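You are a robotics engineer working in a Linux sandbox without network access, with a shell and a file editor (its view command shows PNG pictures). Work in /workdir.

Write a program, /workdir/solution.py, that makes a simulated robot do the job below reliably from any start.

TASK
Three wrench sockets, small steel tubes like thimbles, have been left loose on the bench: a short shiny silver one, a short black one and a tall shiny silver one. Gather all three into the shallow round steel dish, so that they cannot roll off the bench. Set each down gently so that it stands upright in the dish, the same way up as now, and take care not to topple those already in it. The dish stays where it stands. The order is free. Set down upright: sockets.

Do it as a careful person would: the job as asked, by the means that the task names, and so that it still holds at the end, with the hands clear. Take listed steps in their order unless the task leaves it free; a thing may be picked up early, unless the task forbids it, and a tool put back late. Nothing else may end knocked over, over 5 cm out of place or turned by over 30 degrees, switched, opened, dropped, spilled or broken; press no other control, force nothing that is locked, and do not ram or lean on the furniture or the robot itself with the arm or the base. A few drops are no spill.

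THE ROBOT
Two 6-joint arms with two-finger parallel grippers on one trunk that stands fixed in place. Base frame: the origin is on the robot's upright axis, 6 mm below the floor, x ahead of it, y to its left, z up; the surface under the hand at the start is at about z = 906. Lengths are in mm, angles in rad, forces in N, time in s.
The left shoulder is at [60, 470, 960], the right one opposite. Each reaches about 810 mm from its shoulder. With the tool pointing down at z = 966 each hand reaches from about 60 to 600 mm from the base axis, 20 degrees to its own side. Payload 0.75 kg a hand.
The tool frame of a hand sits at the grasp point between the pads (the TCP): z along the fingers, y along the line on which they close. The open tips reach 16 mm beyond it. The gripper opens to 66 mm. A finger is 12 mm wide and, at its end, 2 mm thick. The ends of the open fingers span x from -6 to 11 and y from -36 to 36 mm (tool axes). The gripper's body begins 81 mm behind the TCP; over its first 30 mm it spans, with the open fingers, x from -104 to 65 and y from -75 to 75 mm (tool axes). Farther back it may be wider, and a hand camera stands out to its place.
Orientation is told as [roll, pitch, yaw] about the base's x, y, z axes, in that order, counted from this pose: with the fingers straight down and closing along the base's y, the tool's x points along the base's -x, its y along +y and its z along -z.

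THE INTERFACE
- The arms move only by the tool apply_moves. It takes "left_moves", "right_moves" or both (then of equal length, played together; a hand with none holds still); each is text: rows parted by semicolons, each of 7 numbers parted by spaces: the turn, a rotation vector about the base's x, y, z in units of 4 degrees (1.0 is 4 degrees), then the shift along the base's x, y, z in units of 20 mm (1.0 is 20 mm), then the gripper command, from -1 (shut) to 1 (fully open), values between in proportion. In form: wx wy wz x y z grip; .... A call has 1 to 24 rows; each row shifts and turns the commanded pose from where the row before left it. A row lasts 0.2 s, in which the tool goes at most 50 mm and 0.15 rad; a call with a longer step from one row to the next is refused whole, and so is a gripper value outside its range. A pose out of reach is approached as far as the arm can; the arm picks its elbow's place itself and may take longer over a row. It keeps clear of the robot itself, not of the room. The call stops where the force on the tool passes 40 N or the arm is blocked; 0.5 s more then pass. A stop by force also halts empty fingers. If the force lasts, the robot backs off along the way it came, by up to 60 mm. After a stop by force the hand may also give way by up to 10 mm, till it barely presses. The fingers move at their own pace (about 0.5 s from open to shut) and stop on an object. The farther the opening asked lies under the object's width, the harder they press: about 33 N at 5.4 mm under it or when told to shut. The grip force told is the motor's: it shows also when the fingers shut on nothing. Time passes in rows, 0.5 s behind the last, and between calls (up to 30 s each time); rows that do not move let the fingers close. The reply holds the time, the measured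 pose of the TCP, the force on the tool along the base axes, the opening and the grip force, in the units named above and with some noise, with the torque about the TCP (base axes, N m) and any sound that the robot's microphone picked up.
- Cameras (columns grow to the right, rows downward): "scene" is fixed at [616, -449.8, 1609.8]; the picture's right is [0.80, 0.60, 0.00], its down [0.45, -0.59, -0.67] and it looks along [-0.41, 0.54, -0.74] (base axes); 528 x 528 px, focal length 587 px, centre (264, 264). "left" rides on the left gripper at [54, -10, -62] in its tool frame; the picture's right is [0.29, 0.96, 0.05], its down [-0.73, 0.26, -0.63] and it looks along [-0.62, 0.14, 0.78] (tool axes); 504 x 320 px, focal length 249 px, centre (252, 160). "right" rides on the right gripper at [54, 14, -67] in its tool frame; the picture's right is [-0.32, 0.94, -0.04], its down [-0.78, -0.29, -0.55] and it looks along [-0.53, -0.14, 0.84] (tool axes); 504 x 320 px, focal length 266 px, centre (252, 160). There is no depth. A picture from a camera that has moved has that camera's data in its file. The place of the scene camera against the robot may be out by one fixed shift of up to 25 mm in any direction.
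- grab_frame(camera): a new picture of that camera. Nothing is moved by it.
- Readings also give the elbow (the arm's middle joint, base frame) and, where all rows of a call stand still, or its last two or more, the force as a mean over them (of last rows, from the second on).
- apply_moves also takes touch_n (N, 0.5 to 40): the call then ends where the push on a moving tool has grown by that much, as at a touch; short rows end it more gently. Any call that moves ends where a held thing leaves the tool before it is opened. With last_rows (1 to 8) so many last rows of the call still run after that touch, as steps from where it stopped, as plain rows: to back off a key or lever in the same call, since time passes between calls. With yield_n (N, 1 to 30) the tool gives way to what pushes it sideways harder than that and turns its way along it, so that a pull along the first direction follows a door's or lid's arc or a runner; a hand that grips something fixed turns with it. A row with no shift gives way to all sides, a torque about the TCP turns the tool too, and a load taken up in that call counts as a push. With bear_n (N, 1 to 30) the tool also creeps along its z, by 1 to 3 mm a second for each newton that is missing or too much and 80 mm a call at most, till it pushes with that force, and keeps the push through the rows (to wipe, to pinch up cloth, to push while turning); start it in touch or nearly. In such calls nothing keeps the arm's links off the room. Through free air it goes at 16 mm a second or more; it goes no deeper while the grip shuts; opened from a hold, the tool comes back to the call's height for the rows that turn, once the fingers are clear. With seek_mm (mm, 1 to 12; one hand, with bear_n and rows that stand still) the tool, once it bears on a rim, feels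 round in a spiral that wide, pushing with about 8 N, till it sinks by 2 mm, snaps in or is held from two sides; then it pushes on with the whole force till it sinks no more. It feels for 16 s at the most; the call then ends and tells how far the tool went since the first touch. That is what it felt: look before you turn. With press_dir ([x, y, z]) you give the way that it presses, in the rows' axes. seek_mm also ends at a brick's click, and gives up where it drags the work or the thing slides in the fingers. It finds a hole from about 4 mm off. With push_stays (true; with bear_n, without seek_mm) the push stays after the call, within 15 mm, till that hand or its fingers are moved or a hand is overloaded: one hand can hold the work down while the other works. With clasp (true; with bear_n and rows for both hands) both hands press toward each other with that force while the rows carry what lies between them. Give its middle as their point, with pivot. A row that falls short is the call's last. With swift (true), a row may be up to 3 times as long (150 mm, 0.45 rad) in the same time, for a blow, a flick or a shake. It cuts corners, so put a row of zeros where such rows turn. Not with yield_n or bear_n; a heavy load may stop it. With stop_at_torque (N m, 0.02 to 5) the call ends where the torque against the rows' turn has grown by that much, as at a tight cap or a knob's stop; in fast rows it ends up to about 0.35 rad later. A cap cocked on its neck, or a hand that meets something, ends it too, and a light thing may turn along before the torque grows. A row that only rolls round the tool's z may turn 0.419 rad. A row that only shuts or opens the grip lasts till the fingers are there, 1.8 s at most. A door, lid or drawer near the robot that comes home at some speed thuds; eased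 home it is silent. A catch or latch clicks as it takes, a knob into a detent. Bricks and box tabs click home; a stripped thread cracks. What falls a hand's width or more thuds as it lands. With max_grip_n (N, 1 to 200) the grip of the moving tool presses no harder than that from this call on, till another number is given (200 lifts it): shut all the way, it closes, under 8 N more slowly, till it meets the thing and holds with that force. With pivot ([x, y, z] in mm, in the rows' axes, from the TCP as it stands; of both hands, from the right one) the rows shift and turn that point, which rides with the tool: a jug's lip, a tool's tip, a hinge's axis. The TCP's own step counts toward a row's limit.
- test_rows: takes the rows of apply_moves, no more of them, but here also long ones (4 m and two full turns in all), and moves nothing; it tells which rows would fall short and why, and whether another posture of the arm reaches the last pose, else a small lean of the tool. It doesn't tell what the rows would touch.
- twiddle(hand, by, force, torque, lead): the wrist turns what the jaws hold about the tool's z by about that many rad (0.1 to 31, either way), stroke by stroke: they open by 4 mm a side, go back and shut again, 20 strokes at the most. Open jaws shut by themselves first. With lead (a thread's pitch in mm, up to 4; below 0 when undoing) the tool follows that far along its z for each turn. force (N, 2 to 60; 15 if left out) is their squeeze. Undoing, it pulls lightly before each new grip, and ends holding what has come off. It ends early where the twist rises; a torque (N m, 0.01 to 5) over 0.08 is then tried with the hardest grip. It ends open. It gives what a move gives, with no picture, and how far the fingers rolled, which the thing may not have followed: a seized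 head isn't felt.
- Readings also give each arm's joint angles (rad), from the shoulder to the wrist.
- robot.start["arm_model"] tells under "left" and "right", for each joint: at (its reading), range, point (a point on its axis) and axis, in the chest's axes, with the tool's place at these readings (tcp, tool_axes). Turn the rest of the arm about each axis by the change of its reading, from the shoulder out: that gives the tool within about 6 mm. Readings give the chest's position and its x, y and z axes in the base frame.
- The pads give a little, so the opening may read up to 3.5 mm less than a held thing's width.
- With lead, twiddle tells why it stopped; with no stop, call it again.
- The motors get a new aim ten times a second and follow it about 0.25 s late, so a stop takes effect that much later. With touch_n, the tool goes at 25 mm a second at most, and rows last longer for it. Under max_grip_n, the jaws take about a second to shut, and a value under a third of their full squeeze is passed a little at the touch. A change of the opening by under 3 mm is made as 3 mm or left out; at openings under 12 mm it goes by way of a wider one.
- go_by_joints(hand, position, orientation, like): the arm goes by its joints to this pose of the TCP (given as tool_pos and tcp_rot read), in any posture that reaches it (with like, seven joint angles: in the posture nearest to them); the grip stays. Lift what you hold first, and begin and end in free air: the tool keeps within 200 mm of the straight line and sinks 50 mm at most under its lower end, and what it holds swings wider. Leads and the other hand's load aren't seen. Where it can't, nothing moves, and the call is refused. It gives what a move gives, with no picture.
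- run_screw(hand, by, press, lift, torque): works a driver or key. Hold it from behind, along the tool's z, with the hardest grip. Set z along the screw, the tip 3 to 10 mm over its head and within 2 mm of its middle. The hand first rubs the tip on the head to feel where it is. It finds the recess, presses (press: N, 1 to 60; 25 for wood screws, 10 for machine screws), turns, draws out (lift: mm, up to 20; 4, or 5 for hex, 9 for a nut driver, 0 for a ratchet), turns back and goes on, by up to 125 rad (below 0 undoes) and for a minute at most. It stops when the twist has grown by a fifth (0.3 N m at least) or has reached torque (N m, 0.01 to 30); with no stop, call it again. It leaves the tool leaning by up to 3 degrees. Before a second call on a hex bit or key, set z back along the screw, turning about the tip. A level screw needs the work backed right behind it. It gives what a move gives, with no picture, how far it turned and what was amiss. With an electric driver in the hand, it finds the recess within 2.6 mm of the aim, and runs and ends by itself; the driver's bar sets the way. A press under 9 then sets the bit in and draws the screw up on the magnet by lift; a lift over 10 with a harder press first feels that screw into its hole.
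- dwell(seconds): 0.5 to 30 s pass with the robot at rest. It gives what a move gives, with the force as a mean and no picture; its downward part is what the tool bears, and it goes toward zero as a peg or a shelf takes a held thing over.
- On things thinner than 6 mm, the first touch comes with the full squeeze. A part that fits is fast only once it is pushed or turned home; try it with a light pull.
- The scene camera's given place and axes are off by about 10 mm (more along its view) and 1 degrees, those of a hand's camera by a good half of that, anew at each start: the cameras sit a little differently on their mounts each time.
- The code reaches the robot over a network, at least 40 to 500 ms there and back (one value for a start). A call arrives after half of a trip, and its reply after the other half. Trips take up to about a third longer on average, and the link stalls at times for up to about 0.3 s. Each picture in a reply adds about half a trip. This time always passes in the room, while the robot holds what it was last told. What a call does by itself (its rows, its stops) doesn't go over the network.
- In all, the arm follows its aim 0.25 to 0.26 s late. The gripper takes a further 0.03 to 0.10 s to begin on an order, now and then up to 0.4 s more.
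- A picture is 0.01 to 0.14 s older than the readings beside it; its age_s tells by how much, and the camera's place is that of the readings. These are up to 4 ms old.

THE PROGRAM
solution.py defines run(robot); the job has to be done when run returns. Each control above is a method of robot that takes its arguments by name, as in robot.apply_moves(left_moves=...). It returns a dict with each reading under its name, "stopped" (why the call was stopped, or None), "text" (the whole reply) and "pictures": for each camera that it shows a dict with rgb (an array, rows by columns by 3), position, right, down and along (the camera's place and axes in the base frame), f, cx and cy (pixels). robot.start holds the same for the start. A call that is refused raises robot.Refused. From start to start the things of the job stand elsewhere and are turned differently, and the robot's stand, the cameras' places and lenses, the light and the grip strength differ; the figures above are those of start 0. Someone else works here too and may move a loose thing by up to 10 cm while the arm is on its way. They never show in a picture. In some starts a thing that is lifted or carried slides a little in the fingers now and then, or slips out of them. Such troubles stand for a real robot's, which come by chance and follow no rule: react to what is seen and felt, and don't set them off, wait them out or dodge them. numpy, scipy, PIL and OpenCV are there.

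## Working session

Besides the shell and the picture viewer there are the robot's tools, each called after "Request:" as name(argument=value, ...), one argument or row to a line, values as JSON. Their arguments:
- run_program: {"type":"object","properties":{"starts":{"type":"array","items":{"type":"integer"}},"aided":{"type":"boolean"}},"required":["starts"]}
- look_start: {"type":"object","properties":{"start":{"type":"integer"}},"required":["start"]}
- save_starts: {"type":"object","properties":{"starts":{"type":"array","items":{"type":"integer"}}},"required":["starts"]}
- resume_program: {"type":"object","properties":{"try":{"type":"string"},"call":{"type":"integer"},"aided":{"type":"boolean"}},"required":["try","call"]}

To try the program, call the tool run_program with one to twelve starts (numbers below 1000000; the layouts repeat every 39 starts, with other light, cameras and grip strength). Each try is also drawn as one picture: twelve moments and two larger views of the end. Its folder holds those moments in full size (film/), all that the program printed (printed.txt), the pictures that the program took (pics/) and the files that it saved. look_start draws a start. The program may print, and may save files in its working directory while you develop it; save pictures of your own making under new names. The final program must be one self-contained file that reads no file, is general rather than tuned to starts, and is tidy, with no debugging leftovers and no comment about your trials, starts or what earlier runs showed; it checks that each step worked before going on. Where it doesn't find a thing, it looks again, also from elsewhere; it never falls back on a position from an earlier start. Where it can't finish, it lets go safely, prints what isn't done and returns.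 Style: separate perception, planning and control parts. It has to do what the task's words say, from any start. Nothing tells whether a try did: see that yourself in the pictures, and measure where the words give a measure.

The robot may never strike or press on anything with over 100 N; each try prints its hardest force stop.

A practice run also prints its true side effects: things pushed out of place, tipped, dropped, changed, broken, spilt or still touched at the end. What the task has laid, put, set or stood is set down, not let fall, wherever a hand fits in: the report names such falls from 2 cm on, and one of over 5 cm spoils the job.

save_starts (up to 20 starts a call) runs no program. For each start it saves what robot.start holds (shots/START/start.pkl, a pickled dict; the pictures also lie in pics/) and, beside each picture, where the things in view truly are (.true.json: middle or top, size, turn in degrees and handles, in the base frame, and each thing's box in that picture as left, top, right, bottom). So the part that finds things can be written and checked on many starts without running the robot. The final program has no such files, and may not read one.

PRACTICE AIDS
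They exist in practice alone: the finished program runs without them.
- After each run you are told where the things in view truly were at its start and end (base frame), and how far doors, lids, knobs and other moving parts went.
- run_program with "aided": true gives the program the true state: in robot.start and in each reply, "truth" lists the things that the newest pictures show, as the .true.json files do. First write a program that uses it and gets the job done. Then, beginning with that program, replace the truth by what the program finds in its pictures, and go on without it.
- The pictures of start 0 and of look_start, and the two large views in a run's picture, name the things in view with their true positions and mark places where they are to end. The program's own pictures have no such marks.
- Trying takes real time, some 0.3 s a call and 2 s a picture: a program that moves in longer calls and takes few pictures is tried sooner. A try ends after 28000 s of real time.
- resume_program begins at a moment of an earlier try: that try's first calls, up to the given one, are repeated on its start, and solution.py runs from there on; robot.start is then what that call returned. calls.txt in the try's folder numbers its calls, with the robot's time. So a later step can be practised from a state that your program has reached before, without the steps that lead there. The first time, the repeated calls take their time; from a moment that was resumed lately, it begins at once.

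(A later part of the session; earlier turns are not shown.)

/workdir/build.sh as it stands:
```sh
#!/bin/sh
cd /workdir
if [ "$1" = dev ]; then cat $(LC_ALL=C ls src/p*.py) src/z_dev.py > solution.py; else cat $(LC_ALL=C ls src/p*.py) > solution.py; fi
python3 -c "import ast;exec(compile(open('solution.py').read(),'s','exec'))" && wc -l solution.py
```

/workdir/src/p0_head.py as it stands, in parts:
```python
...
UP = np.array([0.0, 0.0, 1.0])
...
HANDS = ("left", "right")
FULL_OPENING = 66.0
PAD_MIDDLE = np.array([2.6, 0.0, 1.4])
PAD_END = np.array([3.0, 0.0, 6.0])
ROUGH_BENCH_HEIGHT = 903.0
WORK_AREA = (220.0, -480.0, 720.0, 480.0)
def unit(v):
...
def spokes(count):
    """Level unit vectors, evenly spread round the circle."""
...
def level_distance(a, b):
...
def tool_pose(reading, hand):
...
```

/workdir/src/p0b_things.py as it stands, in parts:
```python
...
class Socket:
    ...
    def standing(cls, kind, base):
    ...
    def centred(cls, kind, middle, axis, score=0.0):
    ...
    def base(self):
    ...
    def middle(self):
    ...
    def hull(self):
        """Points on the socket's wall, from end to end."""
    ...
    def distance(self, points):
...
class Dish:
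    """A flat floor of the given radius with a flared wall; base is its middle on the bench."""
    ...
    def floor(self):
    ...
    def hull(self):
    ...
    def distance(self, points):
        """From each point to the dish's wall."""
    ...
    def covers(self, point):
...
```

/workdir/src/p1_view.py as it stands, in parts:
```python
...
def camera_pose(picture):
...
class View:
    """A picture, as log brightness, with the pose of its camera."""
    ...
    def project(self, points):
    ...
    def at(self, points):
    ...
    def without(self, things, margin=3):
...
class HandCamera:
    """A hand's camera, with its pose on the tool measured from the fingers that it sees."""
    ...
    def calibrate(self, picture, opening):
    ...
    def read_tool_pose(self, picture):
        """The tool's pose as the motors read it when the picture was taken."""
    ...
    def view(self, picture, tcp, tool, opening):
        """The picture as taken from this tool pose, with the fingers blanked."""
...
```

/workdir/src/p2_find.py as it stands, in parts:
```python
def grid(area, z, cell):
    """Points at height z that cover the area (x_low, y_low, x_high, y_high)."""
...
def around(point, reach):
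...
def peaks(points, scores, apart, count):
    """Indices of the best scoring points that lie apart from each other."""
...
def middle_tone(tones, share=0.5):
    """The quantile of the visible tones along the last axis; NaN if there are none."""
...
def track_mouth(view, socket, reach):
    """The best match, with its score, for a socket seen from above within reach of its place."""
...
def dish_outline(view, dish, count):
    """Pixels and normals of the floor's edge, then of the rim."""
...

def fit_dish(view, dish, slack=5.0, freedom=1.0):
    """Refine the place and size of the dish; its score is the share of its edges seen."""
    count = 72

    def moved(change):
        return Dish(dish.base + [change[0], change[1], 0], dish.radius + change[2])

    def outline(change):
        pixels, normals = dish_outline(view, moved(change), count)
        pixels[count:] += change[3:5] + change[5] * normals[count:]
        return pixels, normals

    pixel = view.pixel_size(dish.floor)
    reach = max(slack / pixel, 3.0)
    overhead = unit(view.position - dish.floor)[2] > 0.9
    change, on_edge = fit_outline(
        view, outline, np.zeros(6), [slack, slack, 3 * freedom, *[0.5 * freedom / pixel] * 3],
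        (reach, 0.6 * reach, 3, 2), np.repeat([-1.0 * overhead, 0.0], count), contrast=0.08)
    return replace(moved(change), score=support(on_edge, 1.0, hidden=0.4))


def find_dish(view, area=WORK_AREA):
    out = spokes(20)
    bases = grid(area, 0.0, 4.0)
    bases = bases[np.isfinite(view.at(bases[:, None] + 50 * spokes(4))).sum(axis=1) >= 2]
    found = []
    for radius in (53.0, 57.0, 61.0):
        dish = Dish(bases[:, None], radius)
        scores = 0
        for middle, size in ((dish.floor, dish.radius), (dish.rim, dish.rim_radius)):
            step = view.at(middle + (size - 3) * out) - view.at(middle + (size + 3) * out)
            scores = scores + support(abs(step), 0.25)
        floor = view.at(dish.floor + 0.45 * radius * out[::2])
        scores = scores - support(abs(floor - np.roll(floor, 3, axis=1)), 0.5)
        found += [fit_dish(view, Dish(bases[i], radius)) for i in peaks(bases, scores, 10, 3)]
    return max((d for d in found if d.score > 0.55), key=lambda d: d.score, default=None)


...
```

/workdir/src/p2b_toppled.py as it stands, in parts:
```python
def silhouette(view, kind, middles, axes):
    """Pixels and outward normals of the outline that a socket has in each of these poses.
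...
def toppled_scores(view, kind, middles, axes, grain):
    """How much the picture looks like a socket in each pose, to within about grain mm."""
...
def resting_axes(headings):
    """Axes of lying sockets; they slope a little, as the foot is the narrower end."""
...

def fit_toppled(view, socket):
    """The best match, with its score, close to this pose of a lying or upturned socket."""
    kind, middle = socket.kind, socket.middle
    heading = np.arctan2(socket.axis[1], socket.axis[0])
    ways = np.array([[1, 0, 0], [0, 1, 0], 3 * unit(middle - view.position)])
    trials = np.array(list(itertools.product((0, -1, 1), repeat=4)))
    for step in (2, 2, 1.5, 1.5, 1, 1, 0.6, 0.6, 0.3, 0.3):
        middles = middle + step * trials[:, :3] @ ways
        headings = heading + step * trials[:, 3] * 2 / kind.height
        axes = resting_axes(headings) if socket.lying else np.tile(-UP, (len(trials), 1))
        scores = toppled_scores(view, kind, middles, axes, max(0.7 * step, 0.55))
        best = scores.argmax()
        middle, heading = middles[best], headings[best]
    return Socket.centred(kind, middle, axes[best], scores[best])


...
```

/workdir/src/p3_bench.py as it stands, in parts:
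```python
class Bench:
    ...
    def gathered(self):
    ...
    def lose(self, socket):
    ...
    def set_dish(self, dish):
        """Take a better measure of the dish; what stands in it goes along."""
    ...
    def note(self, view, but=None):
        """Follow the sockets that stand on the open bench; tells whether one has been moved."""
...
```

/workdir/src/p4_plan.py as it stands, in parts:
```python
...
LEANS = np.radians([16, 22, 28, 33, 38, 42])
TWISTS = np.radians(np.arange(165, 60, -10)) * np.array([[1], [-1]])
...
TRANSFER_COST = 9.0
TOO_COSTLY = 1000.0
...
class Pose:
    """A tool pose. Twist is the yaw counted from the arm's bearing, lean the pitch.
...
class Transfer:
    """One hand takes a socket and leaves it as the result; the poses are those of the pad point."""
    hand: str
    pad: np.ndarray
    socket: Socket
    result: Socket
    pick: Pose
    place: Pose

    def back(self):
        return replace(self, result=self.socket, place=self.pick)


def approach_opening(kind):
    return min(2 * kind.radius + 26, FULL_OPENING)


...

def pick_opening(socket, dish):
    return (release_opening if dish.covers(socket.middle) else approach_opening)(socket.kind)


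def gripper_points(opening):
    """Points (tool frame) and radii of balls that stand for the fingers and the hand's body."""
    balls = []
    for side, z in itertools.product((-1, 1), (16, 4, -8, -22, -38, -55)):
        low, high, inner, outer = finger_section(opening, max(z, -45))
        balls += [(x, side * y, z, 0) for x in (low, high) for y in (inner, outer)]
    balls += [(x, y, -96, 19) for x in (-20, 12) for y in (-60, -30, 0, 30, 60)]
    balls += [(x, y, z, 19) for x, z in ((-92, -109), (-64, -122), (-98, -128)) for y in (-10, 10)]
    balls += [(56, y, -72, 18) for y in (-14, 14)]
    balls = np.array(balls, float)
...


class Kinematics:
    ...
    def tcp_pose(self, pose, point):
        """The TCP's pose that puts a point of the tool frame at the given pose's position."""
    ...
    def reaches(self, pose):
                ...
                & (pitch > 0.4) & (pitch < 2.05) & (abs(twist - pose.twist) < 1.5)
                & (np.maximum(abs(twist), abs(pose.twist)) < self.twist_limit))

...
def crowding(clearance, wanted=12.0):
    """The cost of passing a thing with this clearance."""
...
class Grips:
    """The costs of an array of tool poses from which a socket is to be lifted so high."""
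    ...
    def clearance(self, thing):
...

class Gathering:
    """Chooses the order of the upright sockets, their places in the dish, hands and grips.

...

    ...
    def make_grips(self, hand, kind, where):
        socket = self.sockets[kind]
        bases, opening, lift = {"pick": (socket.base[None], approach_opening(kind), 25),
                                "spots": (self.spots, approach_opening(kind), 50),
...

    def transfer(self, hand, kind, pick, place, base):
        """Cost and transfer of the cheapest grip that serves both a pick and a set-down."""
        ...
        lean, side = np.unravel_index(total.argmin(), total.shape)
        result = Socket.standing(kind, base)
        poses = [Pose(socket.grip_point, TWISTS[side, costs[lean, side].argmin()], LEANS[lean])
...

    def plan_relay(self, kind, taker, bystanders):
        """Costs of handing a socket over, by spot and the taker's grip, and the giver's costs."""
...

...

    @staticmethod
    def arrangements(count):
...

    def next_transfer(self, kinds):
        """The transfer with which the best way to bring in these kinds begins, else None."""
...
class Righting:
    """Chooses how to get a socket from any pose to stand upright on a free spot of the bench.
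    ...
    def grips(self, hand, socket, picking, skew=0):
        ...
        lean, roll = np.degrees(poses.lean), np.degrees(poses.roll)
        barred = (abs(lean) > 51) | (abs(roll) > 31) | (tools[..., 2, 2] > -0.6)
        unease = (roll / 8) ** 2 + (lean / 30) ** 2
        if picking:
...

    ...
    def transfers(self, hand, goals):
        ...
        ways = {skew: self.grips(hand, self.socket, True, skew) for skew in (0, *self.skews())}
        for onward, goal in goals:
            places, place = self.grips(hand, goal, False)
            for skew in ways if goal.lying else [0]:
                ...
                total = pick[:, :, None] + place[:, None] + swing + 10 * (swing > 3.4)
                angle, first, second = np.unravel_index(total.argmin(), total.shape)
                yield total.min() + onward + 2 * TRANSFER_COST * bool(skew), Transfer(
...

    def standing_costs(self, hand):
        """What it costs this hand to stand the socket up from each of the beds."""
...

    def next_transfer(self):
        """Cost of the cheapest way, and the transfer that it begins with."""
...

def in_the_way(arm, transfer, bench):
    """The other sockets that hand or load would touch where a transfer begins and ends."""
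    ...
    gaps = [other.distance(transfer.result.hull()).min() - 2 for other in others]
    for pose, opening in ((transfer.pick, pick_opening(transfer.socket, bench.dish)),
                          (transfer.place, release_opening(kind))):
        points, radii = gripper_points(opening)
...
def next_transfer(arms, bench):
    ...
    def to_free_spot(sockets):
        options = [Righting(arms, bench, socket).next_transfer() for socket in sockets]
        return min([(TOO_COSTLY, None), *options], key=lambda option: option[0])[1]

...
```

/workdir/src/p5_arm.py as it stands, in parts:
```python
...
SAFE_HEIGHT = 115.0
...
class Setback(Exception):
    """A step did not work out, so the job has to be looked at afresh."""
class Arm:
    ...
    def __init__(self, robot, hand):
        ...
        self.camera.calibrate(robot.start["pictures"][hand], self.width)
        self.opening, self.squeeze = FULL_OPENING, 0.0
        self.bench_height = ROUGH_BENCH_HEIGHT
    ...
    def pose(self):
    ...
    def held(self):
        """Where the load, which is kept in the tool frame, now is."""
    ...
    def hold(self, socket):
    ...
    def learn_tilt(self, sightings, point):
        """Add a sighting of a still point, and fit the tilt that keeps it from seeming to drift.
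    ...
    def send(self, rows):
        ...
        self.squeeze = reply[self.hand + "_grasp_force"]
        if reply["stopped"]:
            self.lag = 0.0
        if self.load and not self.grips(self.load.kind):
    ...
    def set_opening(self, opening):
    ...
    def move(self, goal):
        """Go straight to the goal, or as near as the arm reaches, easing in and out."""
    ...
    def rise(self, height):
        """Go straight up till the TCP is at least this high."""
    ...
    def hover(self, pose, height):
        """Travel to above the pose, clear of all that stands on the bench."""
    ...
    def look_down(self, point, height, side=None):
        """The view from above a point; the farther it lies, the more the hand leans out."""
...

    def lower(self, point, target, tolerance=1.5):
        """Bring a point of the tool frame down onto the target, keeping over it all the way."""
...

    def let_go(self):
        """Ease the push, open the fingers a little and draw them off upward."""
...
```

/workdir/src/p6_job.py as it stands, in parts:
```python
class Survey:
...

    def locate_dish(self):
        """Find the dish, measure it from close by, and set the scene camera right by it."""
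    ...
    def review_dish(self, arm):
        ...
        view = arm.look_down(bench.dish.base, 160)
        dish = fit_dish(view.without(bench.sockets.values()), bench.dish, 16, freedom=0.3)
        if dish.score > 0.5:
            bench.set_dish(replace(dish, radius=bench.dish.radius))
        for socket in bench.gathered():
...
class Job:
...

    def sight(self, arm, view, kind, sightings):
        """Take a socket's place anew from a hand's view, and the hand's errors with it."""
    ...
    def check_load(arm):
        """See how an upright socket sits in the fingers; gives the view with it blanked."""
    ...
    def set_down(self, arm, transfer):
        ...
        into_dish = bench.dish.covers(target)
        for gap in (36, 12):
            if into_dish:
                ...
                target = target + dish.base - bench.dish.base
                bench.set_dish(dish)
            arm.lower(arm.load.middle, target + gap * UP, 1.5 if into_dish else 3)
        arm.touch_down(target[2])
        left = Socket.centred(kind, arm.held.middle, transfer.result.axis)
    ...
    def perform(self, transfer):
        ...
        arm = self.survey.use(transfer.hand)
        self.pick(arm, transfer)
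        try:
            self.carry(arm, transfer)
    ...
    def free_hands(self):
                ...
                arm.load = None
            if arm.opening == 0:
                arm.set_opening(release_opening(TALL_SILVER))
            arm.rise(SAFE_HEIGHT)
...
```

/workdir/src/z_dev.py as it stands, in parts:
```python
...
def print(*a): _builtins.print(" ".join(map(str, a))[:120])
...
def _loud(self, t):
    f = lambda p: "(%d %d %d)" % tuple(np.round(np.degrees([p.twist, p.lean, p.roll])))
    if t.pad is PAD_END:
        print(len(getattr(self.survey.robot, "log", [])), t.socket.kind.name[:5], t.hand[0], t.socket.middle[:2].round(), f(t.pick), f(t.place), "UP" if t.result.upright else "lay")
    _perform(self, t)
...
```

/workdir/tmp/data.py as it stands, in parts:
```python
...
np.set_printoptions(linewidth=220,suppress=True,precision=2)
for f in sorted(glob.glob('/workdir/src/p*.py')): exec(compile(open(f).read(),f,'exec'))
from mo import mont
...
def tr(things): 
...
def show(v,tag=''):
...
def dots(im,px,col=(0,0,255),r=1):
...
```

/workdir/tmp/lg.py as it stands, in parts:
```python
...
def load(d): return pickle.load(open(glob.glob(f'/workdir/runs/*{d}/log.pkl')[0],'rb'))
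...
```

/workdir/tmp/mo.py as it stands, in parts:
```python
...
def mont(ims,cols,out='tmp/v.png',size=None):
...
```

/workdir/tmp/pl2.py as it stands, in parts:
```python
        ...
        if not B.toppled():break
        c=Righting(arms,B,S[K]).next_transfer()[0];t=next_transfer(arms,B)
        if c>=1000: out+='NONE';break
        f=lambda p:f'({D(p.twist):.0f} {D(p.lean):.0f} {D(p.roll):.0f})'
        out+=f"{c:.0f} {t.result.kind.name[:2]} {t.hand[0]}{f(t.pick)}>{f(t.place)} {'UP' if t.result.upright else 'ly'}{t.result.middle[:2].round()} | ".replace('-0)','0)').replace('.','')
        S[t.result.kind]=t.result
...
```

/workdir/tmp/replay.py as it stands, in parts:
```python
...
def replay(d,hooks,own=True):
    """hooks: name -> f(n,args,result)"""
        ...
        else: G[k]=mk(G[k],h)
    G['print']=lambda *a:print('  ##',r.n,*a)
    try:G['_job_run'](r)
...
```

```bash
cd /workdir/tmp && cat > trk.py <<'EOF'
from replay import *
ims=[];want=set(map(int,sys.argv[2].split(',')))
def h(n,a,x):
    if n not in want:return
    v=a[0];im=show(v,f'{n} '+(f'{x.score:.2f}' if x else 'none'))
    if x:
        dots(im,silhouette(v,x.kind,x.middle[None],x.axis)[0]);dots(im,v.project(x.top),(0,255,0),3);print(n,x.kind.name,x.middle,a[1].middle,round(x.score,2))
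    ims.append(im)
def h2(n,a,x):
    if n in want: print(n,'tilt',np.degrees(a[1].tilt),'bench',round(a[1].bench_height,1),'dish',a[0].bench.dish.base)
replay(sys.argv[1],{'track':h,'Job.sight':h2});mont(ims,3,'v.png')
EOF
python3 trk.py 010_start1 45,55,74,84,100,108; python3 lg.py 010_start1 30 125 | grep "21:\|pa:" | cut -c1-150
```

```text
  ## 29 SABOTAGE short True
  ## 30 Looking again: the short silver socket has left the fingers.
  ## 40 0 short l [510.  39.] (-106 9 20) (-111 10 0) lay
45 short silver socket [510.3   39.1   18.96] [510.37  38.86  19.85] 0.62
45 tilt [ 4.37 -0.65  0.  ] bench 907.7 dish [539.62  74.32   0.  ]
55 short silver socket [502.25  30.79  -0.64] [506.04  34.67  19.85] 0.52
55 tilt [-2.12 -0.54  0.  ] bench 881.7 dish [539.62  74.32   0.  ]
  ## 60 Looking again: the left arm was stopped (stopped in row 2 (left hand): the force on the tool passed its limit at 40 N (the readings are from after the stop); the commanded pose is now the measured one).
  ## 72 0 short r [499.  28.] (-163 40 0) (-159 40 0) lay
74 short silver socket [513.11  31.95  17.19] [499.26  27.79  19.85] 0.69
74 tilt [0. 0. 0.] bench 900.3 dish [528.36  65.54  -0.  ]
84 short silver socket [510.78  32.35  18.97] [511.52  33.46  19.85] 0.66
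84 tilt [2.19 2.39 0.  ] bench 895.7 dish [528.36  65.54  -0.  ]
  ## 91 Looking again: the right arm was stopped (stopped in row 1 (right hand): the force on the tool passed its limit at 40 N (the readings are from after the stop); the commanded pose is now the measured one).
  ## 98 0 short l [510.  32.] (-156 29 12) (-150 30 0) lay
100 short silver socket [506.64  30.09  27.9 ] [509.88  31.82  19.85] 0.7
100 tilt [-0.85  1.81  0.  ] bench 902.0 dish [527.28  62.78   0.  ]
108 short silver socket [508.73  30.    19.56] [507.97  29.67  19.85] 0.66
108 tilt [ 1.13 -0.28  0.  ] bench 900.3 dish [527.28  62.78   0.  ]
  ## 154 0 short l [503. 215.] (-154 40 0) (-115 -42 0) UP
```

View /workdir/tmp/v.png

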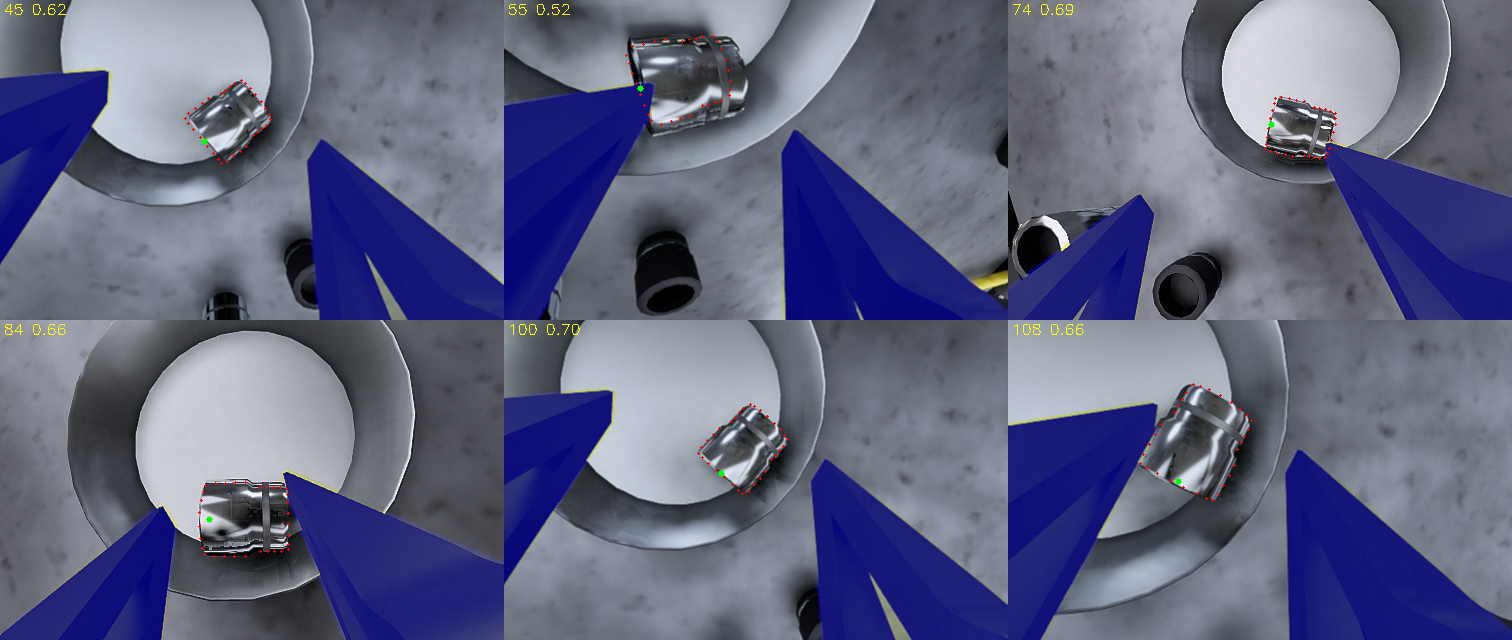

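```bash
cd /workdir/tmp && cat > fd.py <<'EOF'
from replay import *
ims=[]
for d in sys.argv[1:]:
    L=load(d);out=[]
    def h(n,a,x):
        if 'locate_dish' in L[n][1]:return
        out.append(f"{n}{'r' if 'review' in L[n][1] else ''}:{x.score:.2f}/{level_distance(x.base,a[1].base):.0f}")
        if x.score<0.5:
            im=show(a[0],f'{d} {n} {x.score:.2f}');dots(im,dish_outline(a[0],x,72)[0]);dots(im,dish_outline(a[0],a[1],72)[0],(0,255,0));ims.append(im)
    replay(d,{'fit_dish':h});print(d,' '.join(out))
if ims:mont(ims,3,'v.png')
EOF
sed -i "s/G\['print'\]=lambda \*a:print('  ##',r.n,\*a)/G['print']=lambda *a:None/" replay.py
python3 fd.py 010_start2 010_start4 010_start0 & 
python3 - <<'EOF'
from lg import *
for d in sorted(glob.glob('/workdir/runs/00[8]*')+glob.glob('/workdir/runs/010*')):
    L=load(os.path.basename(d));z={};miss=0;worst=[]
    for n,(name,st,kw,r) in enumerate(L):
        if name!='apply_moves' or 'refused' in r:
            continue
        h=[k for k in kw if 'moves' in k][0][:-6];rows=np.array([x.split() for x in kw[h+'_moves'].split(';')],float)
        zz=r[h+'_tool_pos'][2]
        if 'lower' in st and h in z:
            c=np.clip(-rows[:,5].sum()*20,0,18);a=z[h]-zz
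            miss=miss+c if a<1.0 else 0
            if miss>10:worst.append((n,round(miss)))
        else: miss=0
        z[h]=zz
    if worst:print(d[-11:],worst)
EOF
wait
```

```text
008_start15 [(180, 12)]
/008_start8 [(36, 14), (37, 25), (38, 25)]
/010_start1 [(57, 18), (58, 36), (59, 54), (60, 72), (87, 12), (88, 12), (89, 30), (90, 41), (91, 48), (113, 18), (114, 18), (115, 18), (116, 18), (117, 20), (118, 21), (119, 23), (120, 25), (121, 26), (122, 27), (295, 18)]
/010_start2 [(130, 14)]
/010_start4 [(35, 14)]
010_start2 38:0.44/5 41:0.34/2 50r:0.96/5 129:0.44/6 133:0.34/2 157r:0.97/4 165r:0.98/0 197:0.59/2 200:0.56/1 216r:0.93/2 238:0.59/3 241:0.57/0 254r:0.87/3 278:0.55/4 282:0.53/0 296r:0.84/2
010_start4 34:0.62/7 39:0.54/1 57r:0.89/2 82r:0.84/1 94r:0.78/3 164:0.61/1 169:0.61/0 184r:0.85/2 208:0.57/4 211:0.52/0 228r:0.78/2
010_start0 32r:0.89/0 109r:0.89/1 162r:0.91/1 182:0.68/10 186:0.67/1 204r:0.90/3 230:0.67/3 234:0.62/1 253r:0.89/5 277:0.59/14 280:0.57/1 296r:0.80/3
```

View /workdir/tmp/v.png

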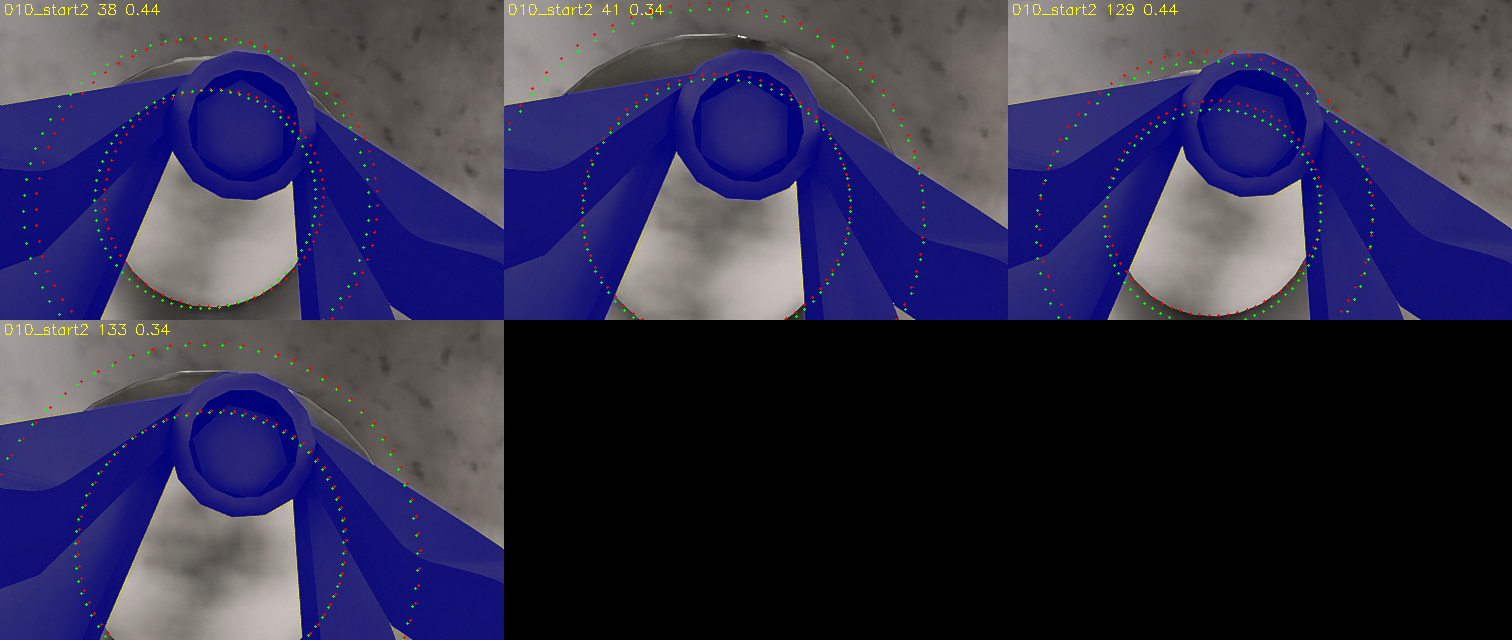

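```bash
cd /workdir/tmp && cat > td.py <<'EOF'
from replay import *
for d in sys.argv[1:]:
    L=load(d);out=[];T=tr(L[0][3]['truth'])
    def h(n,a,x): out.append(f"{n}{a[0].hand[0]}:{a[0].held.middle[2]-a[1]:.1f}")
    def h2(n,a,x): out.append(f"R {a[0].bench.dish.radius:.1f}/{T['pa']['size'][0]*.383:.1f}")
    replay(d,{'Arm.touch_down':h,'Survey.locate_dish':h2});print(d,' '.join(out))
EOF
python3 td.py 010_start2 010_start4 & python3 td.py 010_start0 010_start1; wait; python3 lg.py 008_start8 33 40|cut -c1-150;  python3 lg.py 010_start1 292 300|cut -c1-150
```

```text
010_start2 R 62.7/59.7 99r:0.9 149l:0.2 210l:-0.9 248l:6.4 290l:3.3
010_start4 R 56.4/55.2 50l:-3.0 136l:1.8 178l:-1.4 221l:3.1
010_start0 R 63.7/60.5 69l:-1.6 146l:4.6 197r:-1.6 247r:-3.6 289l:3.2
010_start1 R 59.7/57.5 R 59.6/57.5 143l:-2.9 181l:4.8 219l:-0.0 266l:-1.4 309l:-1.0
33 set_down>check_load>look left 
34 set_down>lower>shift>move l t54 n1 d [ 0.5  6.  24.8] p [519.9  96.8  70.9] F [ 25 -21   3] w 30.8  
35 set_down>lower>shift>move l t55 n1 d [ 0.4  3.8 -9.4] p [519.1 100.9  63.4] F [ 23 -20   3] w 30.8  
36 set_down>lower>shift>move l t55 n1 d [  1.3  -0.4 -14.3] p [520.2 102.   62.9] F [-10   7  -6] w 30.8  
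37 set_down>lower>shift>move l t56 n1 d [ -0.   -1.2 -10.4] p [521.4 101.4  62.3] F [ 7 -6  6] w 30.8  
38 set_down>lower>shift>move l t57 n1 d [-1.7 -0.2  8.9] p [520.3 101.8  62. ] F [ 7 -5  0] w 30.8  
39 set_down>check_load>look left 
40 set_down>lower>shift>move l t58 n2 d [  0.2  -0.8 -33.1] p [520.1 100.6  42.5] F [ 3 -3  6] w 30.8  
292 set_down>check_load>look left 
293 set_down>lower>shift>move l t409 n2 d [ -0.3  -0.4 -10.6] p [519.8  81.7  91.9] F [ 16 -10   5] w 31.3  
294 set_down>lower>shift>move l t410 n2 d [-0.6  1.1 -7.3] p [518.6  83.9  71.5] F [ 26 -18   3] w 31.3  
295 set_down>lower>shift>move l t411 n1 d [  1.3  -1.6 -21.8] p [519.1  83.1  70.9] F [ 6 -3  3] w 31.3  
296 set_down>lower>shift>move l t412 n1 d [ 0.3 -0.5 -3.2] p [519.9  82.8  69.9] F [ 8 -6  5] w 31.3  
297 set_down>lower>shift>move l t413 n1 d [-0.6 -0.2 -0.3] p [519.7  83.2  68.3] F [10 -5  4] w 31.3  
298 set_down>check_load>look left 
299 set_down>lower>shift>move l t415 n2 d [ -0.6  -0.2 -20. ] p [518.5  82.4  53.2] F [-1  0  4] w 31.3  
300 set_down>lower>shift>move l t416 n1 d [ 0.9  0.7 -8.9] p [519.3  82.6  45.7] F [ 5 -3  6] w 31.3  
```

```bash
cd /workdir/tmp && cat > rad.py <<'EOF'
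from lg import *
R=[]
for d in sorted(glob.glob('/workdir/runs/00[789]*')+glob.glob('/workdir/runs/010*')):
    L=load(os.path.basename(d));st=L[0][3];T=tr(st['truth']);bz=T['24']['centre'][2]-32;true=T['pa']['size'][0]*.383
    P=[(e[2]['camera'],e[3]['pictures'][e[2]['camera']]) for e in L[1:] if e[0]=='grab_frame'][:3]
    p=P[0][1];pos,ax=camera_pose(p);sd=find_dish(View(p,pos-903*UP,ax));h=P[1][0]
    cam=HandCamera(st['pictures'][h],*tool_pose(st,h));cam.calibrate(st['pictures'][h],66);a=[]
    for _,p in P[1:]:
        cam.calibrate(p,66)
    for _,p in P[1:]:
        tcp,tool=cam.read_tool_pose(p);v=cam.view(p,tcp-bz*UP,tool,66);D=find_dish(v,around(sd.base,80));a.append((v.position[2]-D.floor[2],D.radius))
    (z1,r1),(z2,r2)=a;tri=(z1-z2)/(z1/r1-z2/r2)
    R.append([true,sd.radius/true,r1/true,r2/true,tri/true,z1-z2])
R=np.array(R);np.set_printoptions(precision=3);print(R.mean(0),R.std(0),R.min(0),R.max(0),sep='\n')
EOF
python3 rad.py
```

```text
[58.441  1.023  1.012  1.006  1.043 49.133]
[ 1.837  0.02   0.021  0.019  0.069 14.646]
[54.386  0.987  0.967  0.965  0.962 25.274]
[61.663  1.061  1.065  1.037  1.353 79.713]
```

```bash
cd /workdir/tmp && python3 - <<'EOF'
from lg import *
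for d in sorted(glob.glob('/workdir/runs/00[89]*')+glob.glob('/workdir/runs/010*')):
    L=load(os.path.basename(d));F=[];G=[]
    for n,(name,st,kw,r) in enumerate(L):
        if name!='apply_moves' or 'refused' in r: continue
        h=[k for k in kw if 'moves' in k][0][:-6]
        if 'lower' in st: F.append(r[h+'_ft_force'][2])
        if 'touch_down' in st: G.append(r[h+'_ft_force'][2])
    print(d[-8:],np.sort(F)[-3:],max(G or [0]),end=' | ')
EOF
```

```text
_start10 [7.1 7.4 7.6] 9.6 | _start13 [7.5 7.6 7.9] 13.8 | _start14 [6.9 7.2 8.4] 13.3 | _start15 [6.8 7.2 7.3] 12.4 | _start16 [6.5 6.7 6.7] 13.8 | _start17 [6.1 6.5 7.4] 13.7 | _start18 [6.5 6.7 6.8] 9.1 | _start19 [7.  7.  7.3] 14.4 | 8_start3 [6.8 7.1 7.1] 13.6 | 8_start8 [7.4 7.6 7.8] 13.5 | _start40 [6.3 6.6 6.6] 0 | _start42 [6.9 7.3 7.3] 0 | _start45 [7.3 7.5 7.5] 0 | _start49 [7.4 7.6 7.7] 0 | _start50 [6.8 7.  7.3] 0 | _start51 [7.1 7.2 7.4] 0 | _start55 [6.2 6.5 6.6] 0 | _start56 [6.2 6.2 6.7] 0 | 0_start0 [7.1 7.2 7.2] 17.7 | 0_start1 [25.9 28.2 31.3] 13.9 | 0_start2 [6.9 7.  7.2] 13.4 | 0_start4 [6.6 6.7 7. ] 11.5 | 
```

```bash
cd /workdir && cat > tmp/ed.py <<'EOF'
def edit(name, *pairs):
    p='/workdir/src/'+name+'.py';s=open(p).read()
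    for pair in pairs:
        if len(pair)==2:
            assert s.count(pair[0])>=1,(name,pair[0]);s=s.replace(*pair)
        else:
            a=s.index(pair[0]);b=s.index(pair[1],a+1) if pair[1] else len(s);s=s[:a]+pair[2]+s[b:]
    open(p,'w').write(s)
EOF
cd tmp && python3 - <<'EOF'
from ed import edit
edit('p0_head',('ROUGH_BENCH_HEIGHT =','FINGERTIP = np.array([3.5, 0.0, 16.0])\nROUGH_BENCH_HEIGHT ='))
edit('p2_find',('slack=5.0, freedom=1.0','slack=5.0, rim_slack=0.05'),
 ('[slack, slack, 3 * freedom, *[0.5 * freedom / pixel] * 3]','[slack, slack, 2.5, *[rim_slack / pixel] * 3]'),
 ('''        found += [fit_dish(view, Dish(bases[i], radius)) for i in peaks(bases, scores, 10, 3)]''',
  '''        found += [fit_dish(view, Dish(bases[i], radius), rim_slack=0.5)
                  for i in peaks(bases, scores, 10, 3)]'''))
edit('p2b_toppled',('def fit_toppled',None,'''def fit_toppled(view, socket, depth_spread):
    """The best match, with its score, close to this pose of a lying or upturned socket."""
    kind, middle = socket.kind, socket.middle
    heading = np.arctan2(socket.axis[1], socket.axis[0])
    ways = np.array([[1, 0, 0], [0, 1, 0], 3 * unit(middle - view.position)])
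    trials = np.array(list(itertools.product((0, -1, 1), repeat=4)))
    for step in (2, 2, 1.5, 1.5, 1, 1, 0.6, 0.6, 0.3, 0.3):
        middles = middle + step * trials[:, :3] @ ways
        headings = heading + step * trials[:, 3] * 2 / kind.height
        axes = resting_axes(headings) if socket.lying else np.tile(-UP, (len(trials), 1))
        scores = (toppled_scores(view, kind, middles, axes, max(0.7 * step, 0.55))
                  - 0.05 * ((middles[:, 2] - socket.middle[2]) / depth_spread) ** 2)
        best = scores.argmax()
        middle, heading = middles[best], headings[best]
    return Socket.centred(kind, middle, axes[best], scores[best])


def find_toppled(view, kind, area, ground=0.0, depth_spread=25.0):
    """Scored sockets of this kind that lie or stand on their mouth in the area, best first."""
    middles = grid(area, ground + kind.radius, 3.0)
    tones = view.at(middles[:, None] + np.concatenate([r * spokes(7) for r in (4, 13, 28)]))
    middles = middles[((middle_tone(tones, 0.9) - middle_tone(tones, 0.1))[:, 0] > 0.4)
                      & np.isfinite(view.at(middles))]
    if not len(middles):
        return []
    axes = resting_axes(np.radians(np.arange(0, 360, 15)))
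    scores = np.array([toppled_scores(view, kind, middles, axis, 1.8) for axis in axes])
    guesses = [(middles[i], axes[scores[:, i].argmax() - turn])
               for i in peaks(middles, scores.max(axis=0), 5, 5) for turn in (0, 6, 12, 18)]
    middles = middles + (kind.height / 2 - kind.radius) * UP
    guesses += [(middles[i], -UP)
                for i in peaks(middles, toppled_scores(view, kind, middles, -UP, 2.5), 10, 3)]
    found = [fit_toppled(view, Socket.centred(kind, *guess), depth_spread) for guess in guesses]
    return sorted((s for s in found if s.score > 0.5), key=lambda socket: -socket.score)


def track(view, socket, reach):
    """The socket as it is seen within reach of its place and turned as before, else None."""
    if socket.upright:
        seen = track_mouth(view, socket, reach)
        return seen if seen.score > 0.7 else None
    found = find_toppled(view, socket.kind, around(socket.middle, reach),
                         socket.hull()[:, 2].min(), 0.4 * reach)
    found = [s for s in [*found, fit_toppled(view, socket, 0.4 * reach)]
             if s.axis @ socket.axis > 0.93 and s.score > 0.45]
    return max(found, key=lambda s: s.score, default=None)
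'''))
edit('p4_plan',
 ('''    """One hand takes a socket and leaves it as the result; the poses are those of the pad point."""
    hand: str
''','''    """One hand takes a socket and leaves it as the result; the poses are those of the pad point.

    With the opening 0 it is a nudge: the shut fingertips push the socket along.
    """
    hand: str
    opening: float
'''),
 ('def approach_opening','def gripper_points','''def pick_opening(socket, dish):
    return 2 * socket.kind.radius + (17 if dish.covers(socket.middle) else 26)


def release_opening(kind):
    return 2 * kind.radius + 11


'''),
 ('class Gathering','''def leaning_grips(arm, points, pad, opening, lift, dish):
    """Grips that lean away from the shoulder, indexed by point, lean, side and twist."""
    poses = arm.tcp_pose(Pose(points[:, None, None, None], TWISTS, LEANS[:, None, None]), pad)
    unease = (((np.degrees(poses.lean) - 26) / 10) ** 2
              + ((np.degrees(abs(poses.twist)) - 155) / 50) ** 2)
    return Grips(arm, poses, unease, opening, lift, dish)


class Gathering'''),
 ('        bases, opening, lift = {','    def transfer(self','''        bases, opening, lift = {"pick": (socket.base[None], pick_opening(socket, self.dish), 25),
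                                "spots": (self.spots, pick_opening(socket, self.dish), 50),
                                "slots": (self.slots, release_opening(kind), 48)}[where]
        points = Socket.standing(kind, bases).grip_point
        return leaning_grips(self.arms[hand], points, PAD_MIDDLE, opening, lift, self.dish)

'''),
 ('        result = Socket.standing(kind, base)','    def plan_relay','''        ends = self.sockets[kind], Socket.standing(kind, base)
        poses = [Pose(socket.grip_point, TWISTS[side, costs[lean, side].argmin()], LEANS[lean])
                 for socket, costs in zip(ends, (pick, place))]
        opening = pick_opening(self.sockets[kind], self.dish)
        return total[lean, side], Transfer(hand, opening, PAD_MIDDLE, *ends, *poses)

'''),
 ('''        for onward, goal in goals:
''','''        opening = pick_opening(self.socket, self.bench.dish)
        for onward, goal in goals:
'''),
 ('''                angle, first, second = np''','    def standing_costs','''                angle, a, b = np.unravel_index(total.argmin(), total.shape)
                yield total.min() + onward + 2 * TRANSFER_COST * bool(skew), Transfer(
                    hand, opening, PAD_END, self.socket, goal, picks[angle, a], places[angle, b])

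'''),
 ('def in_the_way','''def finger_room(socket, dish):
    """How much room the dish's wall leaves beside a lying socket."""
    flank = socket.kind.radius * unit(np.cross(socket.axis, UP))
    return min(dish.distance(socket.grip_point + side * flank + rise * UP)
               for side in (-1, 1) for rise in (-8, 4, 16))


def plan_nudge(arms, bench, socket):
    """Cost and transfer of the best push that takes a lying socket off the dish's wall."""
    kind, dish, others = socket.kind, bench.dish, bench.others(socket.kind)
    along = unit(socket.axis * [1, 1, 0])
    core = socket.middle + np.linspace(-1, 1, 3)[:, None] * (kind.height / 2 - 12) * socket.axis
    ways = [(sign * way, half) for sign in (-1, 1)
            for way, half in ((along, kind.height / 2), (np.cross(along, UP), kind.radius - 2))]
    options = []
    for (way, half), back, length, hand in itertools.product(ways, (5, 9), (15, 25, 40, 55), HANDS):
        result = replace(socket, top=socket.top + length * way)
        tips = socket.middle + 7 * UP - np.outer([half + back, half + 3 - length], way)
        grips = leaning_grips(arms[hand], tips, FINGERTIP, 0, 25, dish)
        costs = (grips.cost(others).mean(axis=0) + crowding(grips.clearance(socket)[0], 6)
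                 + crowding(grips.clearance(bench.clutter)[0]) + TOO_COSTLY * ~grips.usable.all(0))
        swept = core + np.linspace(0.3, 1, 5)[:, None, None] * length * way
        gap = min(thing.distance(swept).min() for thing in [dish, bench.clutter, *others])
        cost = (costs.min() + length / 15 + crowding(gap - kind.radius + 4, 8)
                + 2 * crowding(finger_room(result, dish), 16))
        lean, side, twist = np.unravel_index(costs.argmin(), costs.shape)
        poses = [Pose(tip, TWISTS[side, twist], LEANS[lean]) for tip in tips]
        options.append((cost, Transfer(hand, 0, FINGERTIP, socket, result, *poses)))
    return min(options, key=lambda option: option[0])


def in_the_way'''),
 ('''    for pose, opening in ((transfer.pick, pick_opening(transfer.socket, bench.dish)),
                          (transfer.place, release_opening(kind))):''','''    for pose, opening in ((transfer.pick, transfer.opening),
                          (transfer.place, min(transfer.opening, release_opening(kind)))):'''),
 ('''        options = [Righting(arms, bench, socket).next_transfer() for socket in sockets]
''','''        options = [plan_nudge(arms, bench, socket)
                   if socket.lying and finger_room(socket, bench.dish) < 7
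                   else Righting(arms, bench, socket).next_transfer() for socket in sockets]
'''),
 ('''        barred = (abs(lean) > 51) | (abs(roll) > 31) | (tools[..., 2, 2] > -0.6)''','''        barred = (abs(lean) > 51) | (abs(roll) > 25) | (tools[..., 2, 2] > -0.6)'''),
 ('unease = (roll / 8) ** 2','unease = (roll / 6) ** 2'),
 ('''& (np.maximum(abs(twist), abs(pose.twist)) < self.twist_limit))''','''& (np.maximum(abs(twist), abs(pose.twist) - 0.02) < self.twist_limit))'''))
edit('p5_arm',
 ('self.opening, self.squeeze = FULL_OPENING, 0.0','self.opening, self.squeeze, self.resting = FULL_OPENING, 0.0, False'),
 ('''        if reply["stopped"]:
            self.lag''','''        self.resting = reply[self.hand + "_ft_force"][2] > 11
        if reply["stopped"]:
            self.lag'''),
 ('    def lower(self','    def let_go','''    def offset_to(self, point, target):
        return target - self.tcp - self.tool @ point

    def lower(self, point, target, tolerance=1.5):
        """Bring a point of the tool frame down onto the target, keeping over it all the way."""
        error = self.offset_to(point, target)
        for _ in range(14):
            aside, height = np.hypot(*error[:2]), self.tcp[2]
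            if aside < tolerance and error[2] > -2:
                return
            self.shift([*error[:2], 0 if aside > 5 else np.clip(0.9 * error[2], -14, 0)])
            error = self.offset_to(point, target)
            if self.resting and height - self.tcp[2] < 2.5:
                self.shift(2 * UP)
                break
        if np.hypot(*error[:2]) > 4 or error[2] < -6:
            raise Setback(f"the {self.hand} hand does not get down to its aim")

    def sweep(self, point, target):
        """Take a point of the tool frame to the target in short, slow steps."""
        way = self.offset_to(point, target)
        for share in np.linspace(1, 0, int(np.linalg.norm(way) / 5) + 2)[1:]:
            self.shift(self.offset_to(point, target - share * way))

    def touch_down(self, rest):
        """Let the load sink in small steps till the ground holds it, its middle about at rest."""
        heights = [self.held.middle[2] - rest]
        while heights[-1] > -18:
            self.shift(-2.5 * UP)
            heights.append(self.held.middle[2] - rest)
            if len(heights) > 3 and heights[-4] - heights[-1] < 2.0 and heights[-1] < 12:
                return
            if len(heights) > 7 and heights[-8] - heights[-1] < 4.0:
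                break
        raise Setback("the socket found no footing where it was expected")

'''))
edit('p6_job',
 (', 16, freedom=0.3)',', 16)'),('bench.set_dish(replace(dish, radius=bench.dish.radius))','bench.set_dish(dish)'),
 ('    def sight(self','    @staticmethod','''    def sight(self, arm, view, kind, sightings, reach=10):
        """Take a socket's place anew from a hand's view, and the hand's errors with it."""
        bench = self.bench
        expected = bench.sockets[kind]
        seen = track(view, expected, reach)
        if seen is None:
            bench.note(view)
            if bench.sockets[kind] is expected:
                bench.lose(expected)
            raise Setback(f"the {kind.name} is not where it was")
        top = arm.learn_tilt(sightings, seen.top)
        arm.bench_height += top[2] - expected.top[2]
        bench.sockets[kind] = replace(seen, top=np.array([*top[:2], expected.top[2]]))
        if bench.note(view, but=kind):
            raise Setback("a socket has been moved")

    def approach(self, arm, transfer):
        """Go down to a transfer's pick pose, steering by the socket as the camera sees it."""
        planned, kind, sightings = transfer.socket, transfer.socket.kind, []
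        depth = planned.hull()[:, 2].max() - transfer.pick.position[2]

        def aim(gap):
            """The pick pose, following the socket as last seen, with the pad this far over it."""
            socket = self.bench.sockets[kind]
            shift = socket.middle - planned.middle + (depth + gap) * UP
            return replace(transfer.pick, position=transfer.pick.position + shift,
                           twist=transfer.pick.twist + np.cross(planned.axis, socket.axis)[2])

        def look(reach=10):
            self.sight(arm, arm.look(), kind, sightings if planned.upright else [], reach)

        if not planned.upright:
            for height in (190, SAFE_HEIGHT):
                view = arm.look_down(planned.middle, height, side=transfer.pick.twist)
                self.sight(arm, view, kind, sightings, 26)
        arm.opening = transfer.opening
        arm.hover(aim(0), max(SAFE_HEIGHT, aim(90).position[2]))
        if planned.upright:
            look(26)
        for gap in (55, 30):
            arm.move(arm.kinematics.tcp_pose(aim(gap), transfer.pad))
            look()
        arm.lower(transfer.pad, aim(19 - transfer.pad[2]).position, 2.5)
        look()
        arm.lower(transfer.pad, aim(-depth).position)
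        if planned.upright:
            look()
            arm.lower(transfer.pad, aim(-depth).position, 2.5)
        socket = self.bench.sockets[kind]
        self.bench.lose(socket)
        return socket

    def nudge(self, arm, transfer):
        socket = self.approach(arm, transfer)
        push = transfer.place.position - transfer.pick.position
        end = transfer.place.position + socket.middle - transfer.socket.middle
        arm.sweep(FINGERTIP, end)
        arm.sweep(FINGERTIP, end - 9 * unit(push))
        arm.rise(SAFE_HEIGHT)
        self.bench.lose(transfer.result)

    def pick(self, arm, transfer):
        socket = self.approach(arm, transfer)
        arm.set_opening(0)
        if not arm.grips(socket.kind):
            raise Setback(f"the fingers missed the {socket.kind.name}")
        arm.hold(socket)
        self.check_load(arm)

'''),
 ('        for gap in (36, 12):','        arm.touch_down(target[2])','''        for gap in (36, 13):
            if into_dish:
                view = self.check_load(arm).without(bench.gathered())
                dish = fit_dish(view, bench.dish, 14 if gap > 20 else 5)
                if dish.score < 0.42:
                    raise Setback("the dish is not where it was")
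                scale = dish.radius / bench.dish.radius
                target = dish.base + (target - bench.dish.base) * [scale, scale, 1]
                bench.set_dish(dish)
            arm.lower(arm.load.middle, target + gap * UP, 1.5 if into_dish else 3)
'''),
 ('''        self.pick(arm, transfer)
        try:''','''        if transfer.opening == 0:
            self.nudge(arm, transfer)
            return
        self.pick(arm, transfer)
        try:'''),
 ('            if arm.opening == 0:\n','            if arm.opening == 0 and arm.width > 2.5:\n'))
EOF
sed -i "s/'UP' if t.result.upright else 'ly'/'UP' if t.result.upright else 'ly' if t.opening else 'NUDGE%d'%level_distance(t.result.top,t.socket.top)/; s/c=Righting(arms,B,S\[K\]).next_transfer()\[0\];t=next_transfer(arms,B)/t=next_transfer(arms,B);c=finger_room(S[K],dish) if t else 1000/" pl2.py
sed -i 's/if t.pad is PAD_END/if t.pad is not PAD_MIDDLE/; s/else "lay")/else "lay" if t.opening else "nudge")/' ../src/z_dev.py
python3 pl2.py 1 d
```

```text
 0 bl [496. -56.] h112: 36 bl r(144 30 0)>(139 30 0) ly[ 400 -180] | 71 bl r(139 40 0)>(130 -42 0) UP[ 400 -180] |  8s
 1 bl [528. 112.] h8: 1 bl l(-135 22 0)>(-135 22 0) NUDGE14[531  97] | 14 bl l(151 20 0)>(149 20 0) ly[500 220] | 78 bl l(149 40 0)>(144 -42 0) UP[400 240] |  8s
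 2 bl [432. 144.] h25: 14 bl l(57 39 -13)>(47 -42 0) UP[480  20] |  4s
 3 bl [553.  95.] h104: 14 bl l(150 39 13)>(79 -42 0) UP[420  60] |  4s
 4 bl [505.  70.] h113: 11 ta l(158 20 0)>(158 20 0) UP[500 240] | 11 bl l(155 20 0)>(160 20 0) ly[400 180] | 78 bl l(160 40 0)>(120 -42 0) UP[400 180] |  17s
 5 bl [493.  76.] h26: 25 bl l(-108 20 11)>(-91 20 0) ly[500 220] | 80 bl l(89 40 0)>(60 -42 0) UP[500 220] |  8s
 6 ta [544.  40.] h170: 35 ta l(-148 40 0)>(-138 -42 0) UP[400 260] |  4s
 7 bl [489. 158.] h-95: 8 bl l(-134 10 0)>(-119 10 0) ly[400 260] | 66 bl l(61 40 0)>(62 -42 0) UP[400 260] |  8s
 8 sh [553.  46.] h-27: 11 sh l(-160 29 12)>(-115 30 0) ly[440 200] | 66 sh l(65 40 0)>(65 -42 0) UP[440 200] |  8s
 9 sh [515.  33.] h150: 32 sh l(-166 40 0)>(-111 -42 0) UP[420 180] |  4s
10 ta [564. 120.] h159: 21 ta l(-166 20 0)>(-161 20 0) ly[400  80] | 77 ta l(-161 40 0)>(-106 -42 0) UP[400 140] |  8s
11 bl [501.  75.] h42: 20 bl l(159 20 0)>(155 20 0) ly[440 200] | 85 bl l(155 40 0)>(144 -42 0) UP[400 240] |  8s
12 bl [391. -35.] h-98: 17 bl r(-150 10 0)>(-158 10 0) ly[ 500 -120] | 68 bl r(-158 40 0)>(-92 -42 0) UP[ 500 -200] |  7s
13 sh [472. 100.] h103: -2 sh l(155 28 0)>(155 28 0) NUDGE40[481  61] | 17 sh l(155 39 13)>(70 -42 0) UP[500 220] |  4s
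14 sh [529. 148.] h-80: 37 sh l(135 20 0)>(122 20 0) ly[400 260] | 71 sh l(-58 40 0)>(-58 -42 0) UP[400 260] |  8s
15 ta [ 545. -123.] h-93: 23 ta r(-128 30 0)>(-126 30 0) ly[ 420 -200] | 75 ta r(-126 40 0)>(-117 -42 0) UP[ 420 -200] |  8s
16 bl [506. -47.] h-69: 15 bl r(-103 39 13)>(-105 -42 0) UP[ 420 -220] |  4s
17 bl [446. -37.] h126: 16 bl r(-99 20 11)>(-68 20 0) ly[ 420 -200] | 64 bl r(112 40 0)>(113 -42 0) UP[ 420 -200] |  8s
18 ta [504.  43.] h-49: 40 ta l(160 30 0)>(149 30 0) ly[380 -60] | 72 ta r(-141 40 0)>(-89 -42 0) UP[400 -80] |  7s
19 sh [528.  34.] h8: 22 bl l(-160 40 0)>(-158 40 0) UP[500 200] | 22 sh l(156 30 0)>(134 30 0) ly[400 140] | 74 sh l(134 40 0)>(114 -42 0) UP[400 140] |  15s
```

```bash
cd /workdir && ./build.sh dev && cat tmp/exp_sab.py >> solution.py; python3 -m pyflakes solution.py 2>&1 | head -3; df -h . | tail -1
```

```text
1705 solution.py
python3.13: No module named pyflakes
/dev/vda        252G  3.5G   78G   5% /
```

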